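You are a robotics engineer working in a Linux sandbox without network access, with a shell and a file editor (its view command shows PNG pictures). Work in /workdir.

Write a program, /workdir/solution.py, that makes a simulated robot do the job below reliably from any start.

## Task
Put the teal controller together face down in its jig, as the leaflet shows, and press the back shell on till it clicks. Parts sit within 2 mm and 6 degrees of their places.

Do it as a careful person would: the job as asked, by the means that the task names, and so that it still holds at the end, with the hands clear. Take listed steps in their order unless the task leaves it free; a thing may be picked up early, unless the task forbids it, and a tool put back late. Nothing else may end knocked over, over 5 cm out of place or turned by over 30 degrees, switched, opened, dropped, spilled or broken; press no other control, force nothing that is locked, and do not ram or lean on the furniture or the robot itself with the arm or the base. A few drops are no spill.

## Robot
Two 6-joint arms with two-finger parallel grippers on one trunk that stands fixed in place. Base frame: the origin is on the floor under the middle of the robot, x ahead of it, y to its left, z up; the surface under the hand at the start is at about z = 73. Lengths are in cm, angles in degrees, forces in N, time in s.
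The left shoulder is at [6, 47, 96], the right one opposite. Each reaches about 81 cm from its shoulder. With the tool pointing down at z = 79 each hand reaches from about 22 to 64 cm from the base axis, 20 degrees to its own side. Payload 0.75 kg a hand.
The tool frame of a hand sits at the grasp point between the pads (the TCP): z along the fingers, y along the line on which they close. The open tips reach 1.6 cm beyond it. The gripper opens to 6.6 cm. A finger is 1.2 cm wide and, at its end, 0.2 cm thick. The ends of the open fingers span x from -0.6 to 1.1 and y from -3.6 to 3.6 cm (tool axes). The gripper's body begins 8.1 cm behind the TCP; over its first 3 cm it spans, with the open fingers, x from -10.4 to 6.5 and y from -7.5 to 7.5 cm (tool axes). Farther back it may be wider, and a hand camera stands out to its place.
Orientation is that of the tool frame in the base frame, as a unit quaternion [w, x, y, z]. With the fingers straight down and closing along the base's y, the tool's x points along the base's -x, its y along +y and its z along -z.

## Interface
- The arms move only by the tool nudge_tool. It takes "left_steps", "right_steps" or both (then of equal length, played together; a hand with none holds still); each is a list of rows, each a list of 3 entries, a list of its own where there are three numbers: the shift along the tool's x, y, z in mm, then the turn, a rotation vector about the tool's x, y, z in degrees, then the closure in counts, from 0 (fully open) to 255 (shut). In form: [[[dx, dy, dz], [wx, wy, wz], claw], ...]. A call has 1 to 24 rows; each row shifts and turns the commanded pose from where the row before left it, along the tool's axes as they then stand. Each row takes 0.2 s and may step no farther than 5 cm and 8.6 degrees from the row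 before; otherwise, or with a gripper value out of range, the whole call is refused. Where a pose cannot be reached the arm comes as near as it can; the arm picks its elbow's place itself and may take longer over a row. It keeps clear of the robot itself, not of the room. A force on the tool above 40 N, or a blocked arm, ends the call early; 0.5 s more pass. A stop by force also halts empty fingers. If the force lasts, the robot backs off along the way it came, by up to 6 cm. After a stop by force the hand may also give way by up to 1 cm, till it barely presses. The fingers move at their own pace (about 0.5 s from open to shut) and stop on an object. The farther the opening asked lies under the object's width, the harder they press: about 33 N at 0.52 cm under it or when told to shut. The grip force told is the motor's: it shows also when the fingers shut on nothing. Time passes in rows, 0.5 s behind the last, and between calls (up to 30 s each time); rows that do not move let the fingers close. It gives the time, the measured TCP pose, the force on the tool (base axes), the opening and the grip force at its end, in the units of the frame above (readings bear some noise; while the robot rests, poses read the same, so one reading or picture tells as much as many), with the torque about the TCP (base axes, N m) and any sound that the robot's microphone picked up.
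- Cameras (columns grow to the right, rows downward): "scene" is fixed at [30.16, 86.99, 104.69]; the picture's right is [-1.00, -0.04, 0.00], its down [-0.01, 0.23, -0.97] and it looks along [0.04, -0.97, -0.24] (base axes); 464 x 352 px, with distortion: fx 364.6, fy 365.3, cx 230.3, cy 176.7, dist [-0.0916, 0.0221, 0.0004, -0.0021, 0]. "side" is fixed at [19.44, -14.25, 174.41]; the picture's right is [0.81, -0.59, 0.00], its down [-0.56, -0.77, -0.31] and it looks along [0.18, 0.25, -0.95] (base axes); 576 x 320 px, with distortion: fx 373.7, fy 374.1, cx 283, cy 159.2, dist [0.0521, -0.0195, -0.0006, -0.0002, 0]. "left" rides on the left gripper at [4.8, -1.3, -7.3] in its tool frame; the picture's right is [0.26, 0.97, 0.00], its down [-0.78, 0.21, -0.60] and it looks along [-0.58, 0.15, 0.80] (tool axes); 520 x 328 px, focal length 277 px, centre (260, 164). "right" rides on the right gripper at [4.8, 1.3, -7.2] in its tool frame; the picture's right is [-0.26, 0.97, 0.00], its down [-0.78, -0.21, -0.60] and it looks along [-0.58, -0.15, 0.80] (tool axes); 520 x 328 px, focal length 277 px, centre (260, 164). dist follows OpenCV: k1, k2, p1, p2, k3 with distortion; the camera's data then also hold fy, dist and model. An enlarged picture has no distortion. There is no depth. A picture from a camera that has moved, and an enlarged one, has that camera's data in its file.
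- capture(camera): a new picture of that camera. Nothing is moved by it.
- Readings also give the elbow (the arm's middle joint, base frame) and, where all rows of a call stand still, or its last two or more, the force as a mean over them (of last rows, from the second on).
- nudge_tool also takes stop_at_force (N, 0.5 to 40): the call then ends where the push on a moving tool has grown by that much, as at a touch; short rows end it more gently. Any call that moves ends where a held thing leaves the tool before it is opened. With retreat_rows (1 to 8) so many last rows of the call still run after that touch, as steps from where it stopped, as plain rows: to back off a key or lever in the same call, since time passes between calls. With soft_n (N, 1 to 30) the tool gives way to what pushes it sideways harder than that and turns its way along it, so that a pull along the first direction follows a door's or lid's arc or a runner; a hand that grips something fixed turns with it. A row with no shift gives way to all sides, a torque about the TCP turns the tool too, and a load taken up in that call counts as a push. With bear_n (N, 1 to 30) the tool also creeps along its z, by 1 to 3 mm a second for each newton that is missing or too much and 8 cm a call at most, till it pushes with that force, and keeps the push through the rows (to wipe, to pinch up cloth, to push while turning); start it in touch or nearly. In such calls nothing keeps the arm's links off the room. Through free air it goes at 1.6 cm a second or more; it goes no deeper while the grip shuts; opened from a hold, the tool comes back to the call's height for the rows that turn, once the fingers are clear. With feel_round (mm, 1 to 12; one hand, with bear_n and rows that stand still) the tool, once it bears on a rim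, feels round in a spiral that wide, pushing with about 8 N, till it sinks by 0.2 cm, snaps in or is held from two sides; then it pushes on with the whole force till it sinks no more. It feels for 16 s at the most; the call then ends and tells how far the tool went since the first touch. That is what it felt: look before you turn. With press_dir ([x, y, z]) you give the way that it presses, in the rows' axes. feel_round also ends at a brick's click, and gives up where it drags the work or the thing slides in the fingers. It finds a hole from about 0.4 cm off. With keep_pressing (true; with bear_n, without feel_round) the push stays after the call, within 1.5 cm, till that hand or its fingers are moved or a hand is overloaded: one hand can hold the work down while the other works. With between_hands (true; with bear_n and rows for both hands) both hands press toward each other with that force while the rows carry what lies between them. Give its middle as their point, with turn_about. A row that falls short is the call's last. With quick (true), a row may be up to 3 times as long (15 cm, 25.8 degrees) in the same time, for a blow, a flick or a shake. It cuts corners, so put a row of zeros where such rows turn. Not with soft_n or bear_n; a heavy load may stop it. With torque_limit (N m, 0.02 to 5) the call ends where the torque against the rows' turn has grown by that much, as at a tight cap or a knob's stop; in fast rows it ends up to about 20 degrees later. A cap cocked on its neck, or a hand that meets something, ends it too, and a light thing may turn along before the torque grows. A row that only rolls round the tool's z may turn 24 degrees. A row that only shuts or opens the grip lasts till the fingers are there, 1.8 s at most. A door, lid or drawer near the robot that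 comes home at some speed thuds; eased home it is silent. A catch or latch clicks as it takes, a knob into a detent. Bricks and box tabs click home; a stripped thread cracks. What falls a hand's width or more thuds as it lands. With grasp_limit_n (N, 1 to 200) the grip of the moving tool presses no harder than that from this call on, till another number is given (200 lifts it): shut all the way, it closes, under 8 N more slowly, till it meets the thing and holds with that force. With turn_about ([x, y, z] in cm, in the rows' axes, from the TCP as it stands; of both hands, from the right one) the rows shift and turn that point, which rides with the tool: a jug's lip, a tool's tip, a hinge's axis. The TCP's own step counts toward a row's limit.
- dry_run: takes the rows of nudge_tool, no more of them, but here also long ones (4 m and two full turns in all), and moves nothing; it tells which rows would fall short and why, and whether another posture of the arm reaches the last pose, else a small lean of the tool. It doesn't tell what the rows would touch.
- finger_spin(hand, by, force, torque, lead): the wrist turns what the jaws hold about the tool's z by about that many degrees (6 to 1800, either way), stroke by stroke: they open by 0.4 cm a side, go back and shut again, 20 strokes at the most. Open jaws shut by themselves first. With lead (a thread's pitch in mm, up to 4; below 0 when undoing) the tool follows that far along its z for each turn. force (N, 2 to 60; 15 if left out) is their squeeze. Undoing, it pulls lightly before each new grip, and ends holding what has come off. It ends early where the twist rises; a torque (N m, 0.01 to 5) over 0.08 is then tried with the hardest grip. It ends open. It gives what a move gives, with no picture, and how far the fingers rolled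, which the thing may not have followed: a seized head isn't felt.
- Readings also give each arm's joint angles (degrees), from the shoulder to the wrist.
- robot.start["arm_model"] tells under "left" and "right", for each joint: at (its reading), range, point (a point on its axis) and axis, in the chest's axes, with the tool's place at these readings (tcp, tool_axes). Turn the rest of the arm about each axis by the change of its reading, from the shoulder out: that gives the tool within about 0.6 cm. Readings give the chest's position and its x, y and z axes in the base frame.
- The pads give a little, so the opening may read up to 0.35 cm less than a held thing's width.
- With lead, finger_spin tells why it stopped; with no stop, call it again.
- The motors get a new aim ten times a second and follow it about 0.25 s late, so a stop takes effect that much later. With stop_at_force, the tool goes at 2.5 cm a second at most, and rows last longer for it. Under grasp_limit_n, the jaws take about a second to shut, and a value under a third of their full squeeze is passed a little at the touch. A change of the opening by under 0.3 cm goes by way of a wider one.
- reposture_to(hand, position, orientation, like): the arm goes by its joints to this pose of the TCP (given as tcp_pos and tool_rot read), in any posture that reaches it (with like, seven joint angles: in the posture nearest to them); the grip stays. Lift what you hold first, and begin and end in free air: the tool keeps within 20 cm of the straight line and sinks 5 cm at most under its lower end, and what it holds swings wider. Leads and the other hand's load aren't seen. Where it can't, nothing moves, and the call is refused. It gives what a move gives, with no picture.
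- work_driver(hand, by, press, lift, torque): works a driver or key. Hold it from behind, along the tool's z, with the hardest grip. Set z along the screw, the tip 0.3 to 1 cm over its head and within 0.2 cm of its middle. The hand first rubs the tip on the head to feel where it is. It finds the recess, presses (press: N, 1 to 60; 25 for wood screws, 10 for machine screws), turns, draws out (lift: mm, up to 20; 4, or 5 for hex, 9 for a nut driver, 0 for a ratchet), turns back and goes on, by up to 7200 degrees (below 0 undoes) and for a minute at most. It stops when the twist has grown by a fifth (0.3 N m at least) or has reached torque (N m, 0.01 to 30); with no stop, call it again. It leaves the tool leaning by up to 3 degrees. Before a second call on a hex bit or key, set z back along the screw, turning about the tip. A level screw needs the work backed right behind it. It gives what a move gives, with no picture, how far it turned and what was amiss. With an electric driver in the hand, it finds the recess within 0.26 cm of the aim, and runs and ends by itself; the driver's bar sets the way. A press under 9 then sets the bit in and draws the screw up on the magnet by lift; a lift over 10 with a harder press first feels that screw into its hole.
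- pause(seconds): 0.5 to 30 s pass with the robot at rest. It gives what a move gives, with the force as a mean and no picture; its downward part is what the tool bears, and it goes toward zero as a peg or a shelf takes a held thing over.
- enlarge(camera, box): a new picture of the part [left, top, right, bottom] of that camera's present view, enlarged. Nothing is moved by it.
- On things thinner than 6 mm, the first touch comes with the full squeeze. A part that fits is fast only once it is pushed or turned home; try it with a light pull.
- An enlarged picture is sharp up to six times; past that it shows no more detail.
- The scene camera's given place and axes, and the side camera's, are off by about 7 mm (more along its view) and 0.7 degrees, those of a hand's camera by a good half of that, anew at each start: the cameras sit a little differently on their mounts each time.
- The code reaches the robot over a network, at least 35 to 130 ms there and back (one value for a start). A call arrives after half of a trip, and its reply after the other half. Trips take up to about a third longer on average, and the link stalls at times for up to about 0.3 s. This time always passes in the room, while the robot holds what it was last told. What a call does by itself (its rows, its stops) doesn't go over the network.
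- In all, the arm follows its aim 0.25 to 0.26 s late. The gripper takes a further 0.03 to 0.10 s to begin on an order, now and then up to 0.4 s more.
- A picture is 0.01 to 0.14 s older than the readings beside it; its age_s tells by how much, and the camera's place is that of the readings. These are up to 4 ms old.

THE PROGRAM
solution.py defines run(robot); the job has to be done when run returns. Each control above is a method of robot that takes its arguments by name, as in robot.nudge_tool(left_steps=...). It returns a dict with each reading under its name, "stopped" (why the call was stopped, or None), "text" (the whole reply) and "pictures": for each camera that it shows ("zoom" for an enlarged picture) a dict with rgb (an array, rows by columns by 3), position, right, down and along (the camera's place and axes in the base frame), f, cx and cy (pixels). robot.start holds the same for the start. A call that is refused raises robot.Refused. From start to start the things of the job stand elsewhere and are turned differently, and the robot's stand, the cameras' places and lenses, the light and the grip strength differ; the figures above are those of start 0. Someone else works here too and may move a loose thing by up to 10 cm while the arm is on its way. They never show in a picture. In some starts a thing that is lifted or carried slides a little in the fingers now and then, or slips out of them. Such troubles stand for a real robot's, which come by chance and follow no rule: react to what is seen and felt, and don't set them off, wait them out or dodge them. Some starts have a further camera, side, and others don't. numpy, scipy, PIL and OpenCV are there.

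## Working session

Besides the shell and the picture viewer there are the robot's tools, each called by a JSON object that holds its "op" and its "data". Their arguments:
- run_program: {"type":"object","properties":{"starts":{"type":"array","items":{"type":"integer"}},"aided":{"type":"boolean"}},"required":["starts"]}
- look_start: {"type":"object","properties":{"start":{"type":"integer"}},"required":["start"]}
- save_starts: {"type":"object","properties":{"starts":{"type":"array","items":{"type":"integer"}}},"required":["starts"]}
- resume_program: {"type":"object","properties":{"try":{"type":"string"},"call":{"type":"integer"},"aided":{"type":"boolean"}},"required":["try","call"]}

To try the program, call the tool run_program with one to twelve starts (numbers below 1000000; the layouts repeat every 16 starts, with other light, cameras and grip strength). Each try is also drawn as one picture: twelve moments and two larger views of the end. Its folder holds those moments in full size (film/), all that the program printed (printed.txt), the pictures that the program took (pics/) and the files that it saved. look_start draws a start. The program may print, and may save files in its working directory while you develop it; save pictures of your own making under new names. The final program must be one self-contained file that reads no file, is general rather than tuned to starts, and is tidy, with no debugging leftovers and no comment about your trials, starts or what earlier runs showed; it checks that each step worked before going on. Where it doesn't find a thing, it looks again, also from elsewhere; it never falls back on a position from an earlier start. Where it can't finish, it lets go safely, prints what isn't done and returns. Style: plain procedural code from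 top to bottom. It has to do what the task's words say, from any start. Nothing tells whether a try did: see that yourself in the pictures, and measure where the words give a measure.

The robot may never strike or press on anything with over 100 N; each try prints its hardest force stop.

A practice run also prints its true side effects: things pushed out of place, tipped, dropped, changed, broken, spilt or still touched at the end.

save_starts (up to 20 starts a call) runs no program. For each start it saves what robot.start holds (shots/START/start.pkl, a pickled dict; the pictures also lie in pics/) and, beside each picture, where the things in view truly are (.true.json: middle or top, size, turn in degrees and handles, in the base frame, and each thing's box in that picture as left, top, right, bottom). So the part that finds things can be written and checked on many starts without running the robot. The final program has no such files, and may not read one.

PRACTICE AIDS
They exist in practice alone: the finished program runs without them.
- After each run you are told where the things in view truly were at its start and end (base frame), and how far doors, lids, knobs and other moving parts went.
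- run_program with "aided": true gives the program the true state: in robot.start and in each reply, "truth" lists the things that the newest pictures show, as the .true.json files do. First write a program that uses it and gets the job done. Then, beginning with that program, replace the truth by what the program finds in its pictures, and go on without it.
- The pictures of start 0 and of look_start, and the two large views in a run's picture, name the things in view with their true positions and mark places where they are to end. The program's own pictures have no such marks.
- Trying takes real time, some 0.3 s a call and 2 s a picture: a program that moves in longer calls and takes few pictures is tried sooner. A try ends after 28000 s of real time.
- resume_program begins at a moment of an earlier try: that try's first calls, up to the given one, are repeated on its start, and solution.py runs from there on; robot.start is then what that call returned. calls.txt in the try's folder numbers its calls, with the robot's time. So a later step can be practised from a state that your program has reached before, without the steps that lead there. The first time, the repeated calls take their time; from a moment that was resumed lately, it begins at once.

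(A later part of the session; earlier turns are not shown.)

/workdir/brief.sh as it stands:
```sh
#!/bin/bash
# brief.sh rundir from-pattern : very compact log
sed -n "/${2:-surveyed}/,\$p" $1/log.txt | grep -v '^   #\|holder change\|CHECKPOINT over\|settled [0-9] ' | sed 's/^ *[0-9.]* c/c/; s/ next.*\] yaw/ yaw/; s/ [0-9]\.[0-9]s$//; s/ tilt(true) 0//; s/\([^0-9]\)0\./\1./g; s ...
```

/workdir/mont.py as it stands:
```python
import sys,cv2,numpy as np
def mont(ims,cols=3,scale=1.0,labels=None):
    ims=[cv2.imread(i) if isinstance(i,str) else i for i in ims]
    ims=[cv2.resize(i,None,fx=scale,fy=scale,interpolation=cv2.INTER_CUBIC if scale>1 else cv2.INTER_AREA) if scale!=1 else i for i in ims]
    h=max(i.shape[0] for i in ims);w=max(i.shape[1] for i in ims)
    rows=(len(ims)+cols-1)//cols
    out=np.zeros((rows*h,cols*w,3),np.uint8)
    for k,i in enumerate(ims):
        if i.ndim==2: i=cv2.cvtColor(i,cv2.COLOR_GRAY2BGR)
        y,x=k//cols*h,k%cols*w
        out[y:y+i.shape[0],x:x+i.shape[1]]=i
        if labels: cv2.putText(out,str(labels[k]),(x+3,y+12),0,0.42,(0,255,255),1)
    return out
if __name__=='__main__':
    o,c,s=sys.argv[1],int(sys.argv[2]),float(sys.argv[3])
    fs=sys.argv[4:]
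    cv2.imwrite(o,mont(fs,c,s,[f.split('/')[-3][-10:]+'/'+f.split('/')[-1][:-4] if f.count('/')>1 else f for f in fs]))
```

```bash
cd /workdir && ls && ./brief.sh runs/029_start9 PLAN 330 | tail -60; cat exp.py
```

```text
__pycache__
brief.sh
cal1.py
cal2.py
cal2x.py
dev.py
exp.py
harness.py
lay.py
lib.py
m1.py
m2.py
m3.py
m4.py
m5.py
m6.py
m7.py
mfit.py
mont.py
pics
plot.py
runs
shots
show.sh
solution.py
src
start0
t1.py
t10.py
t11.py
t2.py
t20.py
t21.py
t22.py
t23.py
t3.py
t4.py
t5.py
t6.py
t7.py
t8.py
t9.py
tools.py
v
c484 PLAN .2852296145506488 right [.39 .04 -2.11 1.32 -.54 -.1]
c486 #1 back r r1.5 q .95 s .86 p 1.00 sh .72 yaw .7 z .03
c489 #2 back r r.6 q .95 s .86 p 1.00 sh .72 yaw .7 z .04
c492 shut 5.7 21.4 grip error [.15 . -.16 .04 -.02 .16]
c494 #3 back r r.3 q .95 s .86 p 1.00 sh .58 yaw -89.2 tilt .6 
c494 held change [-.04 -.02 .11 .59 .61 -.41] o 5.7
c494 jig was [46.7 -5.36 73.73] -88.71830933109678
c494 jig now [46.76 -5.5 73.73] -89.36020456759259
c500 above [-.3 .37 .61 -2.66 .3 -.14] [-1. 1.]
c501 sunk [-.17 .26 .13 -2.98 -. -.4] [-4.9 -4.2 4.1]
c502 stage [.03 .04 .08 -2.6 .15 -.67] [10.4 7.7 11.3] [47.2, -5.8, 76.8]
c503 SOUND heard: snap
c503 stage [.17 -.1 -.08 -.23 -.18 -.38] [5.6 4.1 11.6] [47.0, -6.0, 76.7]
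c504 stage [.22 -.13 -.06 .51 .23 -.38] [13.6 14.7 6.5] [46.9, -6.0, 76.7]
c505 stage [.17 -.11 -.07 -.2 -.23 -.32] [-6.4 -5.6 12.] [46.9, -6.0, 76.7]
c506 relaxed [.16 -.1 -.07 -.19 -.22 -.32]
c510 #4 under [-.03 -.11 -.1 .37 -.27 .01] s .81 sh .82
c511 #5 back r r.4 q .90 s .81 p 1.00 sh 1.00 yaw .4 z .09
c511 SEATED back [.05 -.01 . .75 .04 -.24] .09
c511 RESULT True {'name': 'back shell', 'centre': [47.0, -6.0, 76.7], 'size': [14.0, 5.8, 1.7], 'yaw': -90.0, 'tilt': 0, 'foot_top_z': [75.8, 77.5]} {'name': 'front shell', 'centre': [47.0, -6.0, 75.6], 'size': [14.0, 5.8, 1.9], 'yaw': -90.0, 'tilt': 0, 'foot_top_z': [74.7, 76.6]}
c511 CHECKPOINT laid
c516 PUSH 3 [.06 -.1 .23] [5.7 4.3 15.5] [-.13, .07, .0] [-.01 1.93 1.19 -.29 .17 -.04] []
c517 PUSH 6 [.04 -.13 .23] [-1.5 -1.4 23.4] [.33, -.18, -.05] [-.06 3.33 1.56 -.28 .72 -.08] []
c518 DEVIATE right aim [43.98 59.32 55.08 .33 71. 148.86] q [44.15 55.5 52.2 1.12 70.3 148.72] []
c518 PUSH 9 [.01 -.17 .22] [-2.5 -2.1 31.2] [.29, -.28, -.03] [-.04 4.58 2.23 -.5 1.02 -.03] []
c519 STOPPED stopped in row 3 (right hand): the force on the tool passed its limit at 41 N (the readings are from after the stop); the commanded pose is now the measured one
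c519 DEVIATE right aim [44.02 60.59 55.71 .03 71.48 148.89] q [44.22 55.49 52.2 1. 70.32 148.7] []
c519 CRASH Traceback (most recent call last):
 File "/workdir/harness.py", line 80, in run
 try: (experiment if 'experiment' in globals() else _run)(robot)
 ~~~~~~~~~~~~~~~~~~~~~~~~~~~~~~~~~~~~~~~~~~~~~~~~~~~^^^^^^^
 File "/workdir/exp.py", line 42, in experiment
 push(robot,(3,6,9,12,15,18,22,26))
 ~~~~^^^^^^^^^^^^^^^^^^^^^^^^^^^^^^
 File "/workdir/exp.py", line 26, in push
 text=send(robot,hand,spaced(hand,[arm['q']+arm['sag']+bearing(hand,TIP,[0,0,-F])],.7),give=30)
 File "/workdir/src/a_motion.py", line 189, in send
 raise Mishap(hand)
<run_path>.Mishap: right

c519 END
def hook(robot,hand):
    arm=ARM[hand]; name='back'
    goal=min(twins(name,goal_of(name)),key=lambda T:norm(twist(inv(T)@tool_at(hand)@arm['held'])[3:]))
    point=arm['held'][:3,3]
    off=lambda:twist(inv(goal)@tool_at(hand)@arm['held'])
    out=-np.sign(inv(goal)[:2,:3]@(SHOULDER[hand]-goal[:3,3]))
    tool=lambda x,y,z,roll: goal@pose((out[0]*x,out[1]*y,z),(-out[1]*roll,0,0))@inv(arm['held'])
    way=downhill(hand)
    settle(robot,hand,pose(way*.35/way[2])@tool(.2,.3,.3,3),(.07,.1,.12,.7),point,way); log('above',off(),out)
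    sink(robot,hand,.6); log('sunk',off(),arm['force'])
    down=bearing(hand,point,[0,0,-2])
    for stage in ([(.2,0,3),(.2,-.3,3),(.2,-.6,3)],[(.2,-.6,2),(.2,-.6,1),(.2,-.5,0)],[(0,-.4,0),(-.3,-.4,0),(-.6,-.4,0)],[(-.3,-.2,0),(0,0,0)]):
        aims=[joints_for(hand,tool(x,y,0,r))+arm['sag']+down for x,y,r in stage]
        send(robot,hand,np.repeat(aims,2,0)); log('stage',off(),arm['force'],STATE['truth']['back']['centre'])
    send(robot,hand,[arm['q']+arm['sag']]); log('relaxed',off())
def push(robot,force):
    point=apply(goal_of('back'),[0,0,1.7])
    tools = np.array([flat(*point, azimuth) @ DOWN @ pose(v=(0, lean, 0)) @ pose(-np.array(TIP)) for azimuth in range(0, 360, 15) for lean in range(-30, 41, 5)])
    hand='right'; arm=ARM[hand]
    cost=strain(hand, tools) + strain(hand, raised(tools, HOVER)) / 4 + 30 * (1 + tools[:, 2, 2]) + norm(joints_for(hand, tools) - ARM[hand]["q"], axis=1) / 100
    tool=tools[np.nan_to_num(cost,nan=np.inf).argmin()]
    travel(robot,hand,raised(tool,2.5),claw=250)
    settle(robot,hand,raised(tool,.4),(.3,.3,.2,3),TIP)
    slide(robot,hand,np.array([0,1,0,0,0,0.]),.5,free=False)
    for F in force:
        text=send(robot,hand,spaced(hand,[arm['q']+arm['sag']+bearing(hand,TIP,[0,0,-F])],.7),give=30)
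        log('PUSH',F,apply(tool_at(hand),TIP)-point,arm['force'],STATE['last'][hand+'_wrist_torque'],arm['aim']-arm['q']-arm['sag'],[l for l in text.split('\n') if not l.startswith(('left','right','chest','time'))])
    send(robot,hand,spaced(hand,[arm['q']+arm['sag']],1.5),give=30)
    lift(robot,hand,HOVER)
def experiment(robot):
    restore(robot,'/workdir/runs/028_start9/cp484.pkl')
    for n in range(3):
        rel=twist(inv(PLACE['back'])@PLACE['jig'])
        cost, hand, grip, start, stop = plan_move('back', raised(goal_of('back'), .2)); log('PLAN',cost,hand,rel)
        if not pick(robot,hand,'back',grip,start): continue
        log('jig was',PLACE['jig'][:3,3],yaw_of(PLACE['jig']))
        B=PLACE['back']; PLACE['jig']=flat(*B[:3,3],yaw_of(B))@flat(*rel[:3],rel[5]); log('jig now',PLACE['jig'][:3,3],yaw_of(PLACE['jig']))
        hook(robot,hand); let_go(robot,hand,2.5)
        r=is_seated(robot,hand,'back'); log('RESULT',r,STATE['truth']['back'],STATE['truth']['front'])
        if r: break
    checkpoint('laid')
    push(robot,(3,6,9,12,15,18,22,26))
    look_aslant(robot,hand,centre('jig',PLACE['jig'])); v=snap(robot,hand,corners('jig',PLACE['jig']))
    shown(v,MODEL['jig'],inv(camera(v))@PLACE['jig'],'after %s %s'%(STATE['truth']['back'],STATE['truth']['front']))
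```

```bash
cd /workdir && wc -l src/*.py harness.py lib.py && cat src/a_motion.py src/b_models.py
```

```text
  272 src/a_motion.py
  193 src/b_models.py
  329 src/c_vision.py
  246 src/d_plan.py
  274 src/e_find.py
  311 src/f_handle.py
   12 src/g_run.py
   93 harness.py
   53 lib.py
 1783 total
import itertools

import cv2
import numpy as np

inv, norm = np.linalg.inv, np.linalg.norm
HANDS = ("left", "right")
RAD = np.pi / 180


# ---------------------------------------------------------------- geometry

def turn(v):
    """Rotation matrix of a rotation vector in degrees."""
    return cv2.Rodrigues(np.array(v, float) * RAD)[0]


def turn_of(R):
    """Rotation vector, in degrees, of a rotation matrix."""
    s = np.array([R[2, 1] - R[1, 2], R[0, 2] - R[2, 0], R[1, 0] - R[0, 1]]) / 2
    c = (np.trace(R) - 1) / 2
    if c < -0.99:
        return cv2.Rodrigues(np.ascontiguousarray(R))[0].ravel() / RAD
    return s * np.arctan2(norm(s), c) / (norm(s) + 1e-15) / RAD


def pose(p=(0, 0, 0), v=(0, 0, 0)):
    T = np.eye(4)
    T[:3, :3], T[:3, 3] = turn(v), p
    return T


def flat(x, y, z, yaw=0):
    return pose((x, y, z), (0, 0, yaw))


def twist(T):
    return np.r_[T[:3, 3], turn_of(T[:3, :3])]


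def apply(T, P):
    return np.asarray(P, float) @ T[:3, :3].T + T[:3, 3]


def raised(T, dz):
    return pose((0, 0, dz)) @ T


def yaw_of(T):
    return np.arctan2(T[1, 0], T[0, 0]) / RAD


def tilt_of(T):
    return np.arccos(np.clip(T[2, 2], -1, 1)) / RAD


def wrap(a, period=360):
    return (a + period / 2) % period - period / 2


def skew(v):
    return np.array([[0, -v[2], v[1]], [v[2], 0, -v[0]], [-v[1], v[0], 0]])


def adjoint(T):
    """Carries a small motion (cm, degrees) from the frame T to its parent frame."""
    R = T[:3, :3]
    return np.block([[R, skew(T[:3, 3]) @ R * RAD], [np.zeros((3, 3)), R]])


# ---------------------------------------------------------------- the arms

SHOULDER = {"left": np.array([6, 47, 96.]), "right": np.array([6, -47, 96.])}
SIGN = {"left": np.array([-1, 1, 1, -1, 1, -1.]), "right": np.ones(6)}
LOW = np.array([-120, -80, 27, -120, 12, -170.])
HIGH = np.array([120, 67, 172, 120, 122, 170.])
UPPER_ARM, FOREARM, HAND = np.array([5.955, 0, 30]), 30.0, 19.975
TOOL_AXES = np.array([[0, 0, 1.], [0, 1, 0], [-1, 0, 0]])
FULL_OPEN = 6.6
DRAG = np.array([.09, .82, .22, .1, .1, .06])      # how far a sliding joint trails its command
STIFFNESS = np.array([80, 80, 80, 10, 10, 10])     # N m per radian

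ARM = {}


class Mishap(Exception):
    """A move didn't go as planned: the hand was stopped, or its load slipped out."""


def chain(hand, q):
    """Tool pose at joint angles q, with each joint's axis and a point on it."""
    a = SIGN[hand] * q
    R0 = turn([0, 0, a[0]])
    R1 = R0 @ turn([0, a[1], 0])
    R2 = R1 @ turn([0, a[2] - 90, 0])
    R3 = R2 @ turn([a[3], 0, 0])
    R4 = R3 @ turn([0, a[4], 0])
    R5 = R4 @ turn([a[5], 0, 0])
    elbow = SHOULDER[hand] + R1 @ UPPER_ARM
    wrist = elbow + R2[:, 0] * FOREARM
    T = np.eye(4)
    T[:3, :3], T[:3, 3] = R5 @ TOOL_AXES, wrist + R5[:, 0] * HAND
    axes = np.array([R0[:, 2], R1[:, 1], R2[:, 1], R3[:, 0], R4[:, 1], R5[:, 0]]) * SIGN[hand][:, None]
    return T, axes, np.array([SHOULDER[hand]] * 2 + [elbow] + [wrist] * 3)


def jacobian(hand, q, point):
    """Motion (cm, degrees) of a point of the hand per degree of each joint."""
    _, axes, on = chain(hand, q)
    return np.vstack([np.cross(axes, point - on).T * RAD, axes.T])


def base_error(hand, cal):
    return pose(SHOULDER[hand] + cal[6:9], cal[9:12]) @ pose(-SHOULDER[hand])


def tool_at(hand, q=None):
    """Calibrated tool pose at the readings q (the present ones if left out)."""
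    arm = ARM[hand]
    return base_error(hand, arm["cal"]) @ chain(hand, (arm["q"] if q is None else q) + arm["cal"][:6])[0]


def joints_for(hand, T):
    """Readings at which the tool has the pose(s) T; NaN where they are out of reach."""
    cal = ARM[hand]["cal"]
    T = inv(base_error(hand, cal)) @ T
    w = T[..., :3, 3] - HAND * T[..., :3, 2] - SHOULDER[hand]
    d, upper = norm(w, axis=-1), norm(UPPER_ARM)
    swing, rise = np.arctan2(w[..., 1], w[..., 0]), np.arcsin(w[..., 2] / d)
    with np.errstate(invalid="ignore"):
        up = np.arccos((upper ** 2 + d ** 2 - FOREARM ** 2) / (2 * upper * d))
        dip = np.arccos((FOREARM ** 2 + d ** 2 - upper ** 2) / (2 * FOREARM * d)) - rise
    q2 = np.pi / 2 - rise - up - np.arctan2(UPPER_ARM[0], UPPER_ARM[2])
    cs, ss, cd, sd = np.cos(swing), np.sin(swing), np.cos(dip), np.sin(dip)
    fore = np.stack([np.stack(r, -1) for r in ((cd * cs, cd * ss, -sd), (-ss, cs, 0 * cs), (sd * cs, sd * ss, cd))], -2)
    M = fore @ T[..., :3, :3] @ TOOL_AXES.T
    q = np.stack([swing, q2, np.pi / 2 - q2 + dip, np.arctan2(M[..., 1, 0], -M[..., 2, 0]),
                  np.arccos(np.clip(M[..., 0, 0], -1, 1)), np.arctan2(M[..., 0, 1], M[..., 0, 2])], -1)
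    return SIGN[hand] * q / RAD - cal[:6]


def read_pose(reply, hand):
    w, *v = reply[hand + "_tool_rot"]
    return pose(reply[hand + "_tcp_pos"], np.array(v) / norm(v) * 2 * np.arctan2(norm(v), w) / RAD)


def take_readings(reply):
    """Blends the rounded joint, elbow and tool readings into finer joint angles."""
    for hand in HANDS:
        q = np.delete(np.array(reply[hand + "_joint angles"], float), 2)
        T, _, on = chain(hand, q)
        read = read_pose(reply, hand)
        J, elbow = jacobian(hand, q, T[:3, 3]), jacobian(hand, q, on[2])[:3] * [1, 1, 0, 0, 0, 0]
        A = np.vstack([np.eye(6) / .03, J[:3] / .008, J[3:] / .04, elbow / .03])
        b = np.r_[np.zeros(6), (read[:3, 3] - T[:3, 3]) / .008, turn_of(read[:3, :3] @ T[:3, :3].T) / .04,
                  (reply[hand + "_elbow"] - on[2]) / .03]
        ARM[hand].update(q=q + np.linalg.lstsq(A, b, rcond=None)[0], opening=reply[hand + "_opening"],
                         force=np.array(reply[hand + "_ft_force"]), fresh=True)


def set_up_arms(robot):
    for hand in HANDS:
        ARM[hand] = dict(cal=np.zeros(18), claw=0, sent=read_pose(robot.start, hand),
                         sag=np.array([0, -.55, .2, 0, -.2, 0.]), shifts=[], focal=robot.start["pictures"][hand]["f"],
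                         balance=np.ones(3, np.float32), load=None)
    take_readings(robot.start)
    for arm in ARM.values():
        arm["aim"] = arm["q"].copy()


def send(robot, hand, aims, claw=None, give=4, **options):
    """Commands a row of joint aims, which the joints may miss by give (degrees). Returns the reply's text."""
    arm = ARM[hand]
    arm["claw"] = arm["claw"] if claw is None else claw
    for first in range(0, len(aims), 24):
        rows = []
        for aim in np.clip(aims[first:first + 24], LOW - 4, HIGH + 4):
            T = chain(hand, aim)[0]
            step = twist(inv(arm["sent"]) @ T)
            rows.append([(step[:3] * 10).tolist(), step[3:].tolist(), int(arm["claw"])])
            arm["sent"], arm["aim"] = T, aim
        reply = robot.nudge_tool(**{hand + "_steps": rows}, **options)
        take_readings(reply)
        astray = "out of reach" in reply["text"] or abs(arm["aim"] - arm["q"] - arm["sag"]).max() > give
        if reply["stopped"] or astray:
            arm["aim"] = arm["q"] + arm["sag"] * (not reply["stopped"])
            arm["sent"] = chain(hand, arm["aim"])[0]
        if reply["stopped"] or astray or has_slipped(hand):
            raise Mishap(hand)
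    return reply["text"]


def has_slipped(hand):
    return bool(ARM[hand]["load"]) and ARM[hand]["opening"] < ARM[hand]["width"] - .7


def spaced(hand, aims, pace):
    """Fills a path of joint aims up so that no row is longer than pace (cm)."""
    out, last = [], ARM[hand]["aim"]
    for aim in aims:
        span = aim - last
        step = abs(jacobian(hand, last + span / 2, chain(hand, last + span / 2)[0][:3, 3]) @ span)
        count = int(max(norm(step[:3]) / pace, norm(step[3:]) / 7, abs(span).max() / 7)) + 1
        out += [last + span * k / count for k in range(1, count + 1)]
        last = aim
    return out


def learn_sag(hand, way, gain):
    """Corrects how far the joints sag. way: how each last slid, 0 for those that stayed within their friction."""
    arm = ARM[hand]
    lag = arm["aim"] - arm["q"] - arm["sag"]
    arm["sag"] = arm["sag"] + gain * np.clip(lag - np.where(way, way * DRAG, np.clip(lag, -DRAG, DRAG)), -.8, .8)


def slide(robot, hand, change, pace=3.0, free=True):
    """Moves the joints by change; those with no change are left stuck in their friction.

    free: the hand touches nothing, so the move tells how far the joints sag.
    """
    arm = ARM[hand]
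    before = arm["q"].copy()
    taut = before + arm["sag"] + np.sign(change) * DRAG
    send(robot, hand, spaced(hand, [taut, taut + change] if abs(change).max() > 1.2 else [taut + change], pace))
    if free:
        learn_sag(hand, np.sign(arm["q"] - before) * (abs(arm["q"] - before) > .1), .35)


def hand_jacobian(hand, point):
    """Motion of a point given in the tool's frame, per degree of each joint."""
    q = ARM[hand]["q"] + ARM[hand]["cal"][:6]
    return jacobian(hand, q, apply(chain(hand, q)[0], point))


def bearing(hand, point, force):
    """How far the joints' aims must lead for a point of the tool to push with this force (N, base axes)."""
    lead = hand_jacobian(hand, point)[:3].T @ force / (100 * RAD ** 2 * STIFFNESS)
    return lead + np.tanh(lead / .1) * DRAG


def settle(robot, hand, target, within, point, along=None):
    """Brings a point of the tool to where it lies in the pose target. The joints land with some scatter,
    so it tries again and again, and takes a little less care each time.

    within: the tolerances along the fingers' width, along their closing line and in height (cm), and in turn (degrees).
    along: sideways errors are reckoned from the line through the target in this direction.
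    """
    W = np.eye(6)
    W[:2, :2] = turn([0, 0, 90 - np.arctan2(target[1, 1], target[0, 1]) / RAD])[:2, :2]
    if along is not None:
        W[:2, 2] = -W[:2, :2] @ along[:2] / along[2]
    W /= np.array(within)[[0, 1, 2, 3, 3, 3], None]
    creeping = along is None
    for attempt in range(20):
        T = tool_at(hand)
        miss = W @ np.r_[apply(target, point) - apply(T, point), turn_of(target[:3, :3] @ T[:3, :3].T)]
        if max(norm(miss[:2]), abs(miss[2]), norm(miss[3:])) < 1 + (attempt / 12) ** 2 and not creeping:
            log("settled", attempt, miss)
            trace(attempt > 10)
            return True
        J, options = W @ hand_jacobian(hand, point), []
        for used in itertools.product((1,), (0, 1), (0, 1), (1,), (1,), (1,)):
            A = J * used
            change = np.linalg.solve(A.T @ A + np.eye(6) * .02, A.T @ miss)
            options.append((((miss - A @ change) ** 2).sum() + .4 * used[1] + .1 * used[2] + .02 * change @ change, change))
        change = min(options, key=lambda option: option[0])[1]
        creeping = along is None and change[1] != 0
        trace(None, "miss", miss, "q", ARM[hand]["q"], "change", change, "sag", ARM[hand]["sag"])
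        slide(robot, hand, change)
    log("unsettled")
    trace(True)
    return False

# ---------------------------------------------------------------- the things
# Each has its own frame: origin under its middle, z up, x toward the direction key's end.

MAT_TOP, TABLE_TOP = 73.6, 73.0
RINGS = {"purple": (-2.75, 0), "orange": (-5.25, 0), "white": (-4, 1.25), "yellow": (-4, -1.25)}
PINS = ((-1.6, .9), (1.6, .9))
CELLS = 50      # cells per cm in a thing's height map


def outline(a, b, r, steps=3, x=0, y=0):
    """A rectangle of half sides a and b, with its corners rounded in so many steps."""
    t = np.radians(np.arange(4)[:, None] * 90 + np.linspace(0, 90, steps + 1)).ravel()
    sx, sy = np.repeat([1, -1, -1, 1], steps + 1), np.repeat([1, 1, -1, -1], steps + 1)
    return np.c_[x + sx * (a - r) + r * np.cos(t), y + sy * (b - r) + r * np.sin(t)]


def box(x, y, a, b):
    return np.array([[x - a, y - b], [x + a, y - b], [x + a, y + b], [x - a, y + b]], float)


def circle(x, y, r, steps=32):
    t = np.arange(steps) * 2 * np.pi / steps
    return np.c_[x + r * np.cos(t), y + r * np.sin(t)]


def cross(x, a, b):
    arm = np.array([[a, -b], [a, b], [b, b]])
    return np.vstack([arm @ turn([0, 0, 90 * k])[:2, :2].T for k in range(4)]) + [x, 0]


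def at(points, z):
    return np.c_[points, np.full(len(points), z)]


def rim(points, z):
    return np.stack([at(points, z), at(np.roll(points, -1, 0), z)], 1)


def posts(points, z0, z1):
    return np.stack([at(points, z0), at(points, z1)], 1)


def model(solids, edges, paints, face, period=360, drums=(), painted=.35):
    """solids: (outline, bottom, top), later ones cut into earlier ones; edges: what shows as lines;
    paints: (colour, points that have it, points that don't); face: height of its main face;
    period: the turn that leaves it the same; drums: (radius, bottom, top) of round walls;
    painted: how much its colours count, beside its edges, in finding it."""
    size = np.max([np.r_[abs(o).max(0), z1] for o, _, z1 in solids], 0)
    low, high = np.full((2, *((size[1::-1] + .1) * 2 * CELLS).astype(int)), -9, np.float32)
    for o, z0, z1 in solids:
        corners = [np.round(((o + size[:2] + .1) * CELLS - .5) * 16).astype(np.int32)]
        cv2.fillPoly(low, corners, z0, shift=4)
        cv2.fillPoly(high, corners, z1, shift=4)
    i, j = np.nonzero(high[::4, ::4] > 0)
    skin = np.vstack([np.c_[np.c_[j, i] * 4 / CELLS - size[:2] - .1, z[4 * i, 4 * j]] for z in (low, (low + high) / 2, high)])
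    return dict(size=size, low=cv2.dilate(low, None), high=cv2.erode(high, None), skin=skin, edges=np.vstack(edges),
                paints=paints, face=face, period=period, drums=drums, painted=painted)


def jig_model():
    plate, pads = outline(8.8, 4.6, .64), [box(0, 0, 1.2, 2.4), box(6.46, 0, .35, .8), box(-6.46, 0, .35, .8)]
    solids = [(plate, 0, .5)] + [(pad, 0, 1.0) for pad in pads]
    edges = [rim(plate, .5)] + [rim(pad, 1.0) for pad in pads]
    stands = [flat(s * 7.065, 0, 0, 90 - 90 * s) for s in (1, -1)]
    stands += [flat(x, s * 2.965, 0, 90 * s) for s in (1, -1) for x in (4.1, -4.1)]
    side = np.array([[0, .5], [0, 1.5], [.25, 1.85], [.81, 1.85], [.81, .5]])
    for T in stands:
        solids += [(apply(T, at(box(.4, 0, .4, .69), 0))[:, :2], 0, 1.5), (apply(T, at(box(.53, 0, .28, .69), 0))[:, :2], 0, 1.85)]
        a, b = (apply(T, np.insert(side, 1, y, 1)) for y in (.69, -.69))
        edges += [np.stack([a[:-1], a[1:]], 1), np.stack([b[:-1], b[1:]], 1), np.stack([a[1:4], b[1:4]], 1)]
    paints = [("white", np.array([apply(T, [.45, 0, 1.7]) for T in stands]),
               np.array([apply(T, [.45, y, .5]) for T in stands for y in (1.8, -1.8)])),
              ("dark", at(box(0, 0, .6, 1.5), 1), at(box(0, 0, 2.2, 1.5), .5))]
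    return model(solids, edges, paints, .8, 180)


def front_model():
    outer, inner = outline(6.99, 2.9, 2.18), outline(6.8, 2.71, 1.99)
    block, hole = outline(1.5, 1.5, .34, x=4), cross(4, 1.29, .478)
    solids = [(outer, 0, 1.09), (inner, 0, .2), (block, 0, .7), (hole, -9, -9)]
    edges = [rim(outer, 1.09), rim(inner, 1.09), rim(block, .7), rim(hole, .7)]
    paints = [("teal", at(np.r_[box(0, -.5, .7, 1), box(4, 0, 1, 1), box(0, 0, 6, 1.5)], .4), at(outline(7.7, 3.6, 2.5), .5))]
    for colour, (x, y) in RINGS.items():
        solids += [(circle(x, y, .785), 0, .7), (circle(x, y, .582), -9, -9)]
        edges += [rim(circle(x, y, .785), .7), rim(circle(x, y, .582), .7)]
    for x, y in PINS:
        solids += [(circle(x, y, .45), 0, .8), (circle(x, y, .2), 0, 1.8)]
        edges += [rim(circle(x, y, .45, 12), .8)]
    for s in (1, -1):
        for x in (3.5, -3.5):
            solids += [(box(x, s * 2.58, 1, .09), 0, 1.37)]
            edges += [rim(box(x, s * 2.486, 1, 0), 1.37)[:1]]
        solids += [(box(s * 6.68, 0, .09, .6), 0, 1.37)]
        edges += [rim(box(s * 6.585, 0, 0, .6), 1.37)[1:2]]
    rings = np.vstack([circle(x, y, .68, 8) for x, y in RINGS.values()])
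    return model(solids, edges, paints + [("teal", at(-rings, .7), at(rings, .7))], .9)


def sheet_model():
    shape = outline(6, 2.2, 1.75)
    dots = np.array([[x + d * dx, d * dy] for x, d in ((-4, 1.25), (4, .9)) for dx, dy in ((1, 0), (-1, 0), (0, 1), (0, -1))])
    edges = [rim(shape, .15)] + [rim(circle(x, y, .295, 16), .15) for x, y in PINS]
    edges += [rim(circle(x, y, .218, 16), .4) for x, y in dots]
    paints = [("white", at(np.r_[box(0, -.5, .6, .8), box(0, 0, 2.5, 1.5)], .15), at(outline(6.8, 3, 2), 0))]
    return model([(shape, 0, .15)] + [(circle(x, y, .4), 0, .39) for x, y in dots], edges, paints, .2)


def board_model():
    shape = outline(6.3, 2.4, 1.86)
    solids, edges = [(shape, 0, .16)], [rim(shape, .16)]
    edges += [rim(circle(x, y, r, 16), .16) for x, y in PINS for r in (.3, .433)]
    edges += [rim(box(*chip), .24) for chip in ((0, -.8, .46, .46), (0, 1.2, .305, .205), (1.5, -1.3, .26, .21), (4.2, 1.7, .354, .155))]
    for x, a, b, gap, end in ((-4, 2.05, 1.545, .99, 1.71), (4.2, 1.54, .944, .79, 1.31)):
        for s in (1, -1):
            solids += [(box(x + s * (a - .09), 0, .09, .61), 0, .55)]
            edges += [rim(box(x + s * a, 0, 0, .61), .56)[1:2]]
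            for t in (1, -1):
                solids += [(box(x + s * (gap + end) / 2, t * (b - .09), (end - gap) / 2, .09), 0, .55)]
                edges += [rim(box(x + s * (gap + end) / 2, t * b, (end - gap) / 2, 0), .56)[:1]]
    paints = [("green", at(np.r_[box(0, 0, 4, .3), box(0, 0, .9, 1.9), box(0, 0, 2.5, 1.9)], .16), at(outline(7, 3.1, 2), 0))]
    return model(solids, edges, paints, .2)


def back_model():
    wall, lid = outline(7, 2.9, 2.2), outline(7, 2.9, 2.03, 8)
    paints = [("teal", at(np.r_[box(0, 0, 1, 1.5), box(0, 0, 3.5, 2), box(0, 0, 6, 1)], 1.7), at(outline(8, 3.9, 2.5), .9))]
    return model([(lid, 0, 1.55)], [rim(wall, 0), rim(lid, 1.55)], paints, 1.5, 180)


def battery_model():
    shape, band = outline(1.8, 1.3, .12), np.array([[1.12, -1.3], [1.12, 1.3]])
    edges = [rim(shape, .8), rim(shape, 0), rim(band, .8)[:1], posts(band, 0, .8)]
    paints = [("amber", at(np.r_[box(1.46, 0, 0, .3), box(1.46, 0, 0, .9)], .8), at(np.r_[box(-.3, 0, .8, .8), box(0, 0, .3, .3)], .8))]
    return model([(shape, 0, .8)], edges, paints, .8)


def motor_model():
    blocks = box(-.4, 0, .9, .7), box(.95, 0, .35, .7)
    edges = [e for b in blocks for e in (rim(b, 1), rim(b, 0), posts(b, 0, 1))]
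    paints = [("amber", at(box(.95, 0, .08, .35), .9), at(box(-.4, 0, .4, .35), .9))]
    return model([(b, 0, 1) for b in blocks], edges, paints, 1.0)


def key_model():
    disc, stem = circle(0, 0, 1.45, 48), cross(0, 1.2, .4)
    edges = [rim(disc, 1.2), rim(disc, 1.05), rim(stem, 0), posts(stem, 0, 1.05)]
    paints = [("dark", at(np.r_[circle(0, 0, .5, 4), circle(0, 0, 1, 8)], 1.1), at(circle(0, 0, 2.2, 12), .8))]
    return model([(disc, 1.05, 1.2), (stem, 0, 1.2)], edges, paints, 1.2, 90, painted=.25)


def button_model(colour):
    flange, stem = circle(0, 0, .7), circle(0, 0, .55)
    paints = [(colour, np.r_[at(circle(0, 0, .3, 6), 1), at(circle(0, 0, .15, 3), .6)], at(circle(0, 0, 1.35, 10), .7))]
    return model([(flange, 1.05, 1.2), (stem, 0, 1.2)], [rim(flange, 1.2), rim(flange, 1.05), rim(stem, 0)],
                 paints, 1.1, 0, [(.55, 0, 1.05)], .35 if colour == "white" else .55)


MODEL = {"jig": jig_model(), "front": front_model(), "board": board_model(), "sheet": sheet_model(),
         "back": back_model(), "battery": battery_model(), "motor": motor_model(),
         **{colour: button_model(colour) for colour in RINGS}, "key": key_model()}
MAT = dict(size=np.array([36, 16, 0]), edges=rim(box(0, 0, 36, 16), 0), drums=(), painted=.35,
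           paints=[("wood", at(np.r_[box(0, 0, 37.2, 12), box(0, 0, 37.2, 4), box(0, 0, 33, 17.2), box(0, 0, 25, 17.2)], 0),
                    at(np.r_[box(0, 0, 34.8, 12), box(0, 0, 34.8, 4), box(0, 0, 33, 14.8), box(0, 0, 25, 14.8)], 0))])


def joined(m, part, T):
    """The model m with a part fixed on it at the level pose T."""
    warp = np.c_[T[:2, :2], (T[:2, 3] + m["size"][:2] + .1 - T[:2, :2] @ (part["size"][:2] + .1)) * CELLS]
    over = cv2.warpAffine(part["high"], warp, m["high"].shape[::-1], flags=cv2.INTER_NEAREST, borderValue=-9) + np.float32(T[2, 3])
    j, i = np.moveaxis(((m["edges"][..., :2] + m["size"][:2] + .1) * CELLS).astype(int), -1, 0)
    shown = (over[i, j] < m["edges"][..., 2] + .05).any(1)
    high = np.maximum(m["high"], over)
    paints = [m["paints"][0]] + [(colour, apply(T, inside), apply(T, outside)) for colour, inside, outside in part["paints"][:1]]
    return dict(m, size=np.r_[m["size"][:2], high.max()], high=high, low=np.zeros_like(high), period=360, face=1.5,
                skin=np.r_[m["skin"], apply(T, part["skin"])], edges=np.r_[m["edges"][shown], apply(T, part["edges"])],
                paints=paints if part["size"][0] > 3 else m["paints"])


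def finger_section(z, opening, side):
    """The four corners of a finger's cross-section at z along the tool."""
    back, y = 1.6 - z, opening * .495 - .01
    xs, ys = (-.145 - .346 * back, .843 + .202 * back), (y + .096 * back, y + .18 + .437 * back)
    return np.array([[xs[i], side * ys[j], z] for i, j in ((0, 0), (1, 0), (1, 1), (0, 1))])


def fingers_model(opening):
    """The outline of the two fingers, in the tool's frame."""
    edges = []
    for side in (1, -1):
        tip, root = finger_section(1.6, opening, side), finger_section(-2, opening, side)
        edges += [[tip[0], tip[1]], [tip[0], root[0]], [tip[2], root[2]]]
    return dict(edges=np.array(edges), drums=())
```

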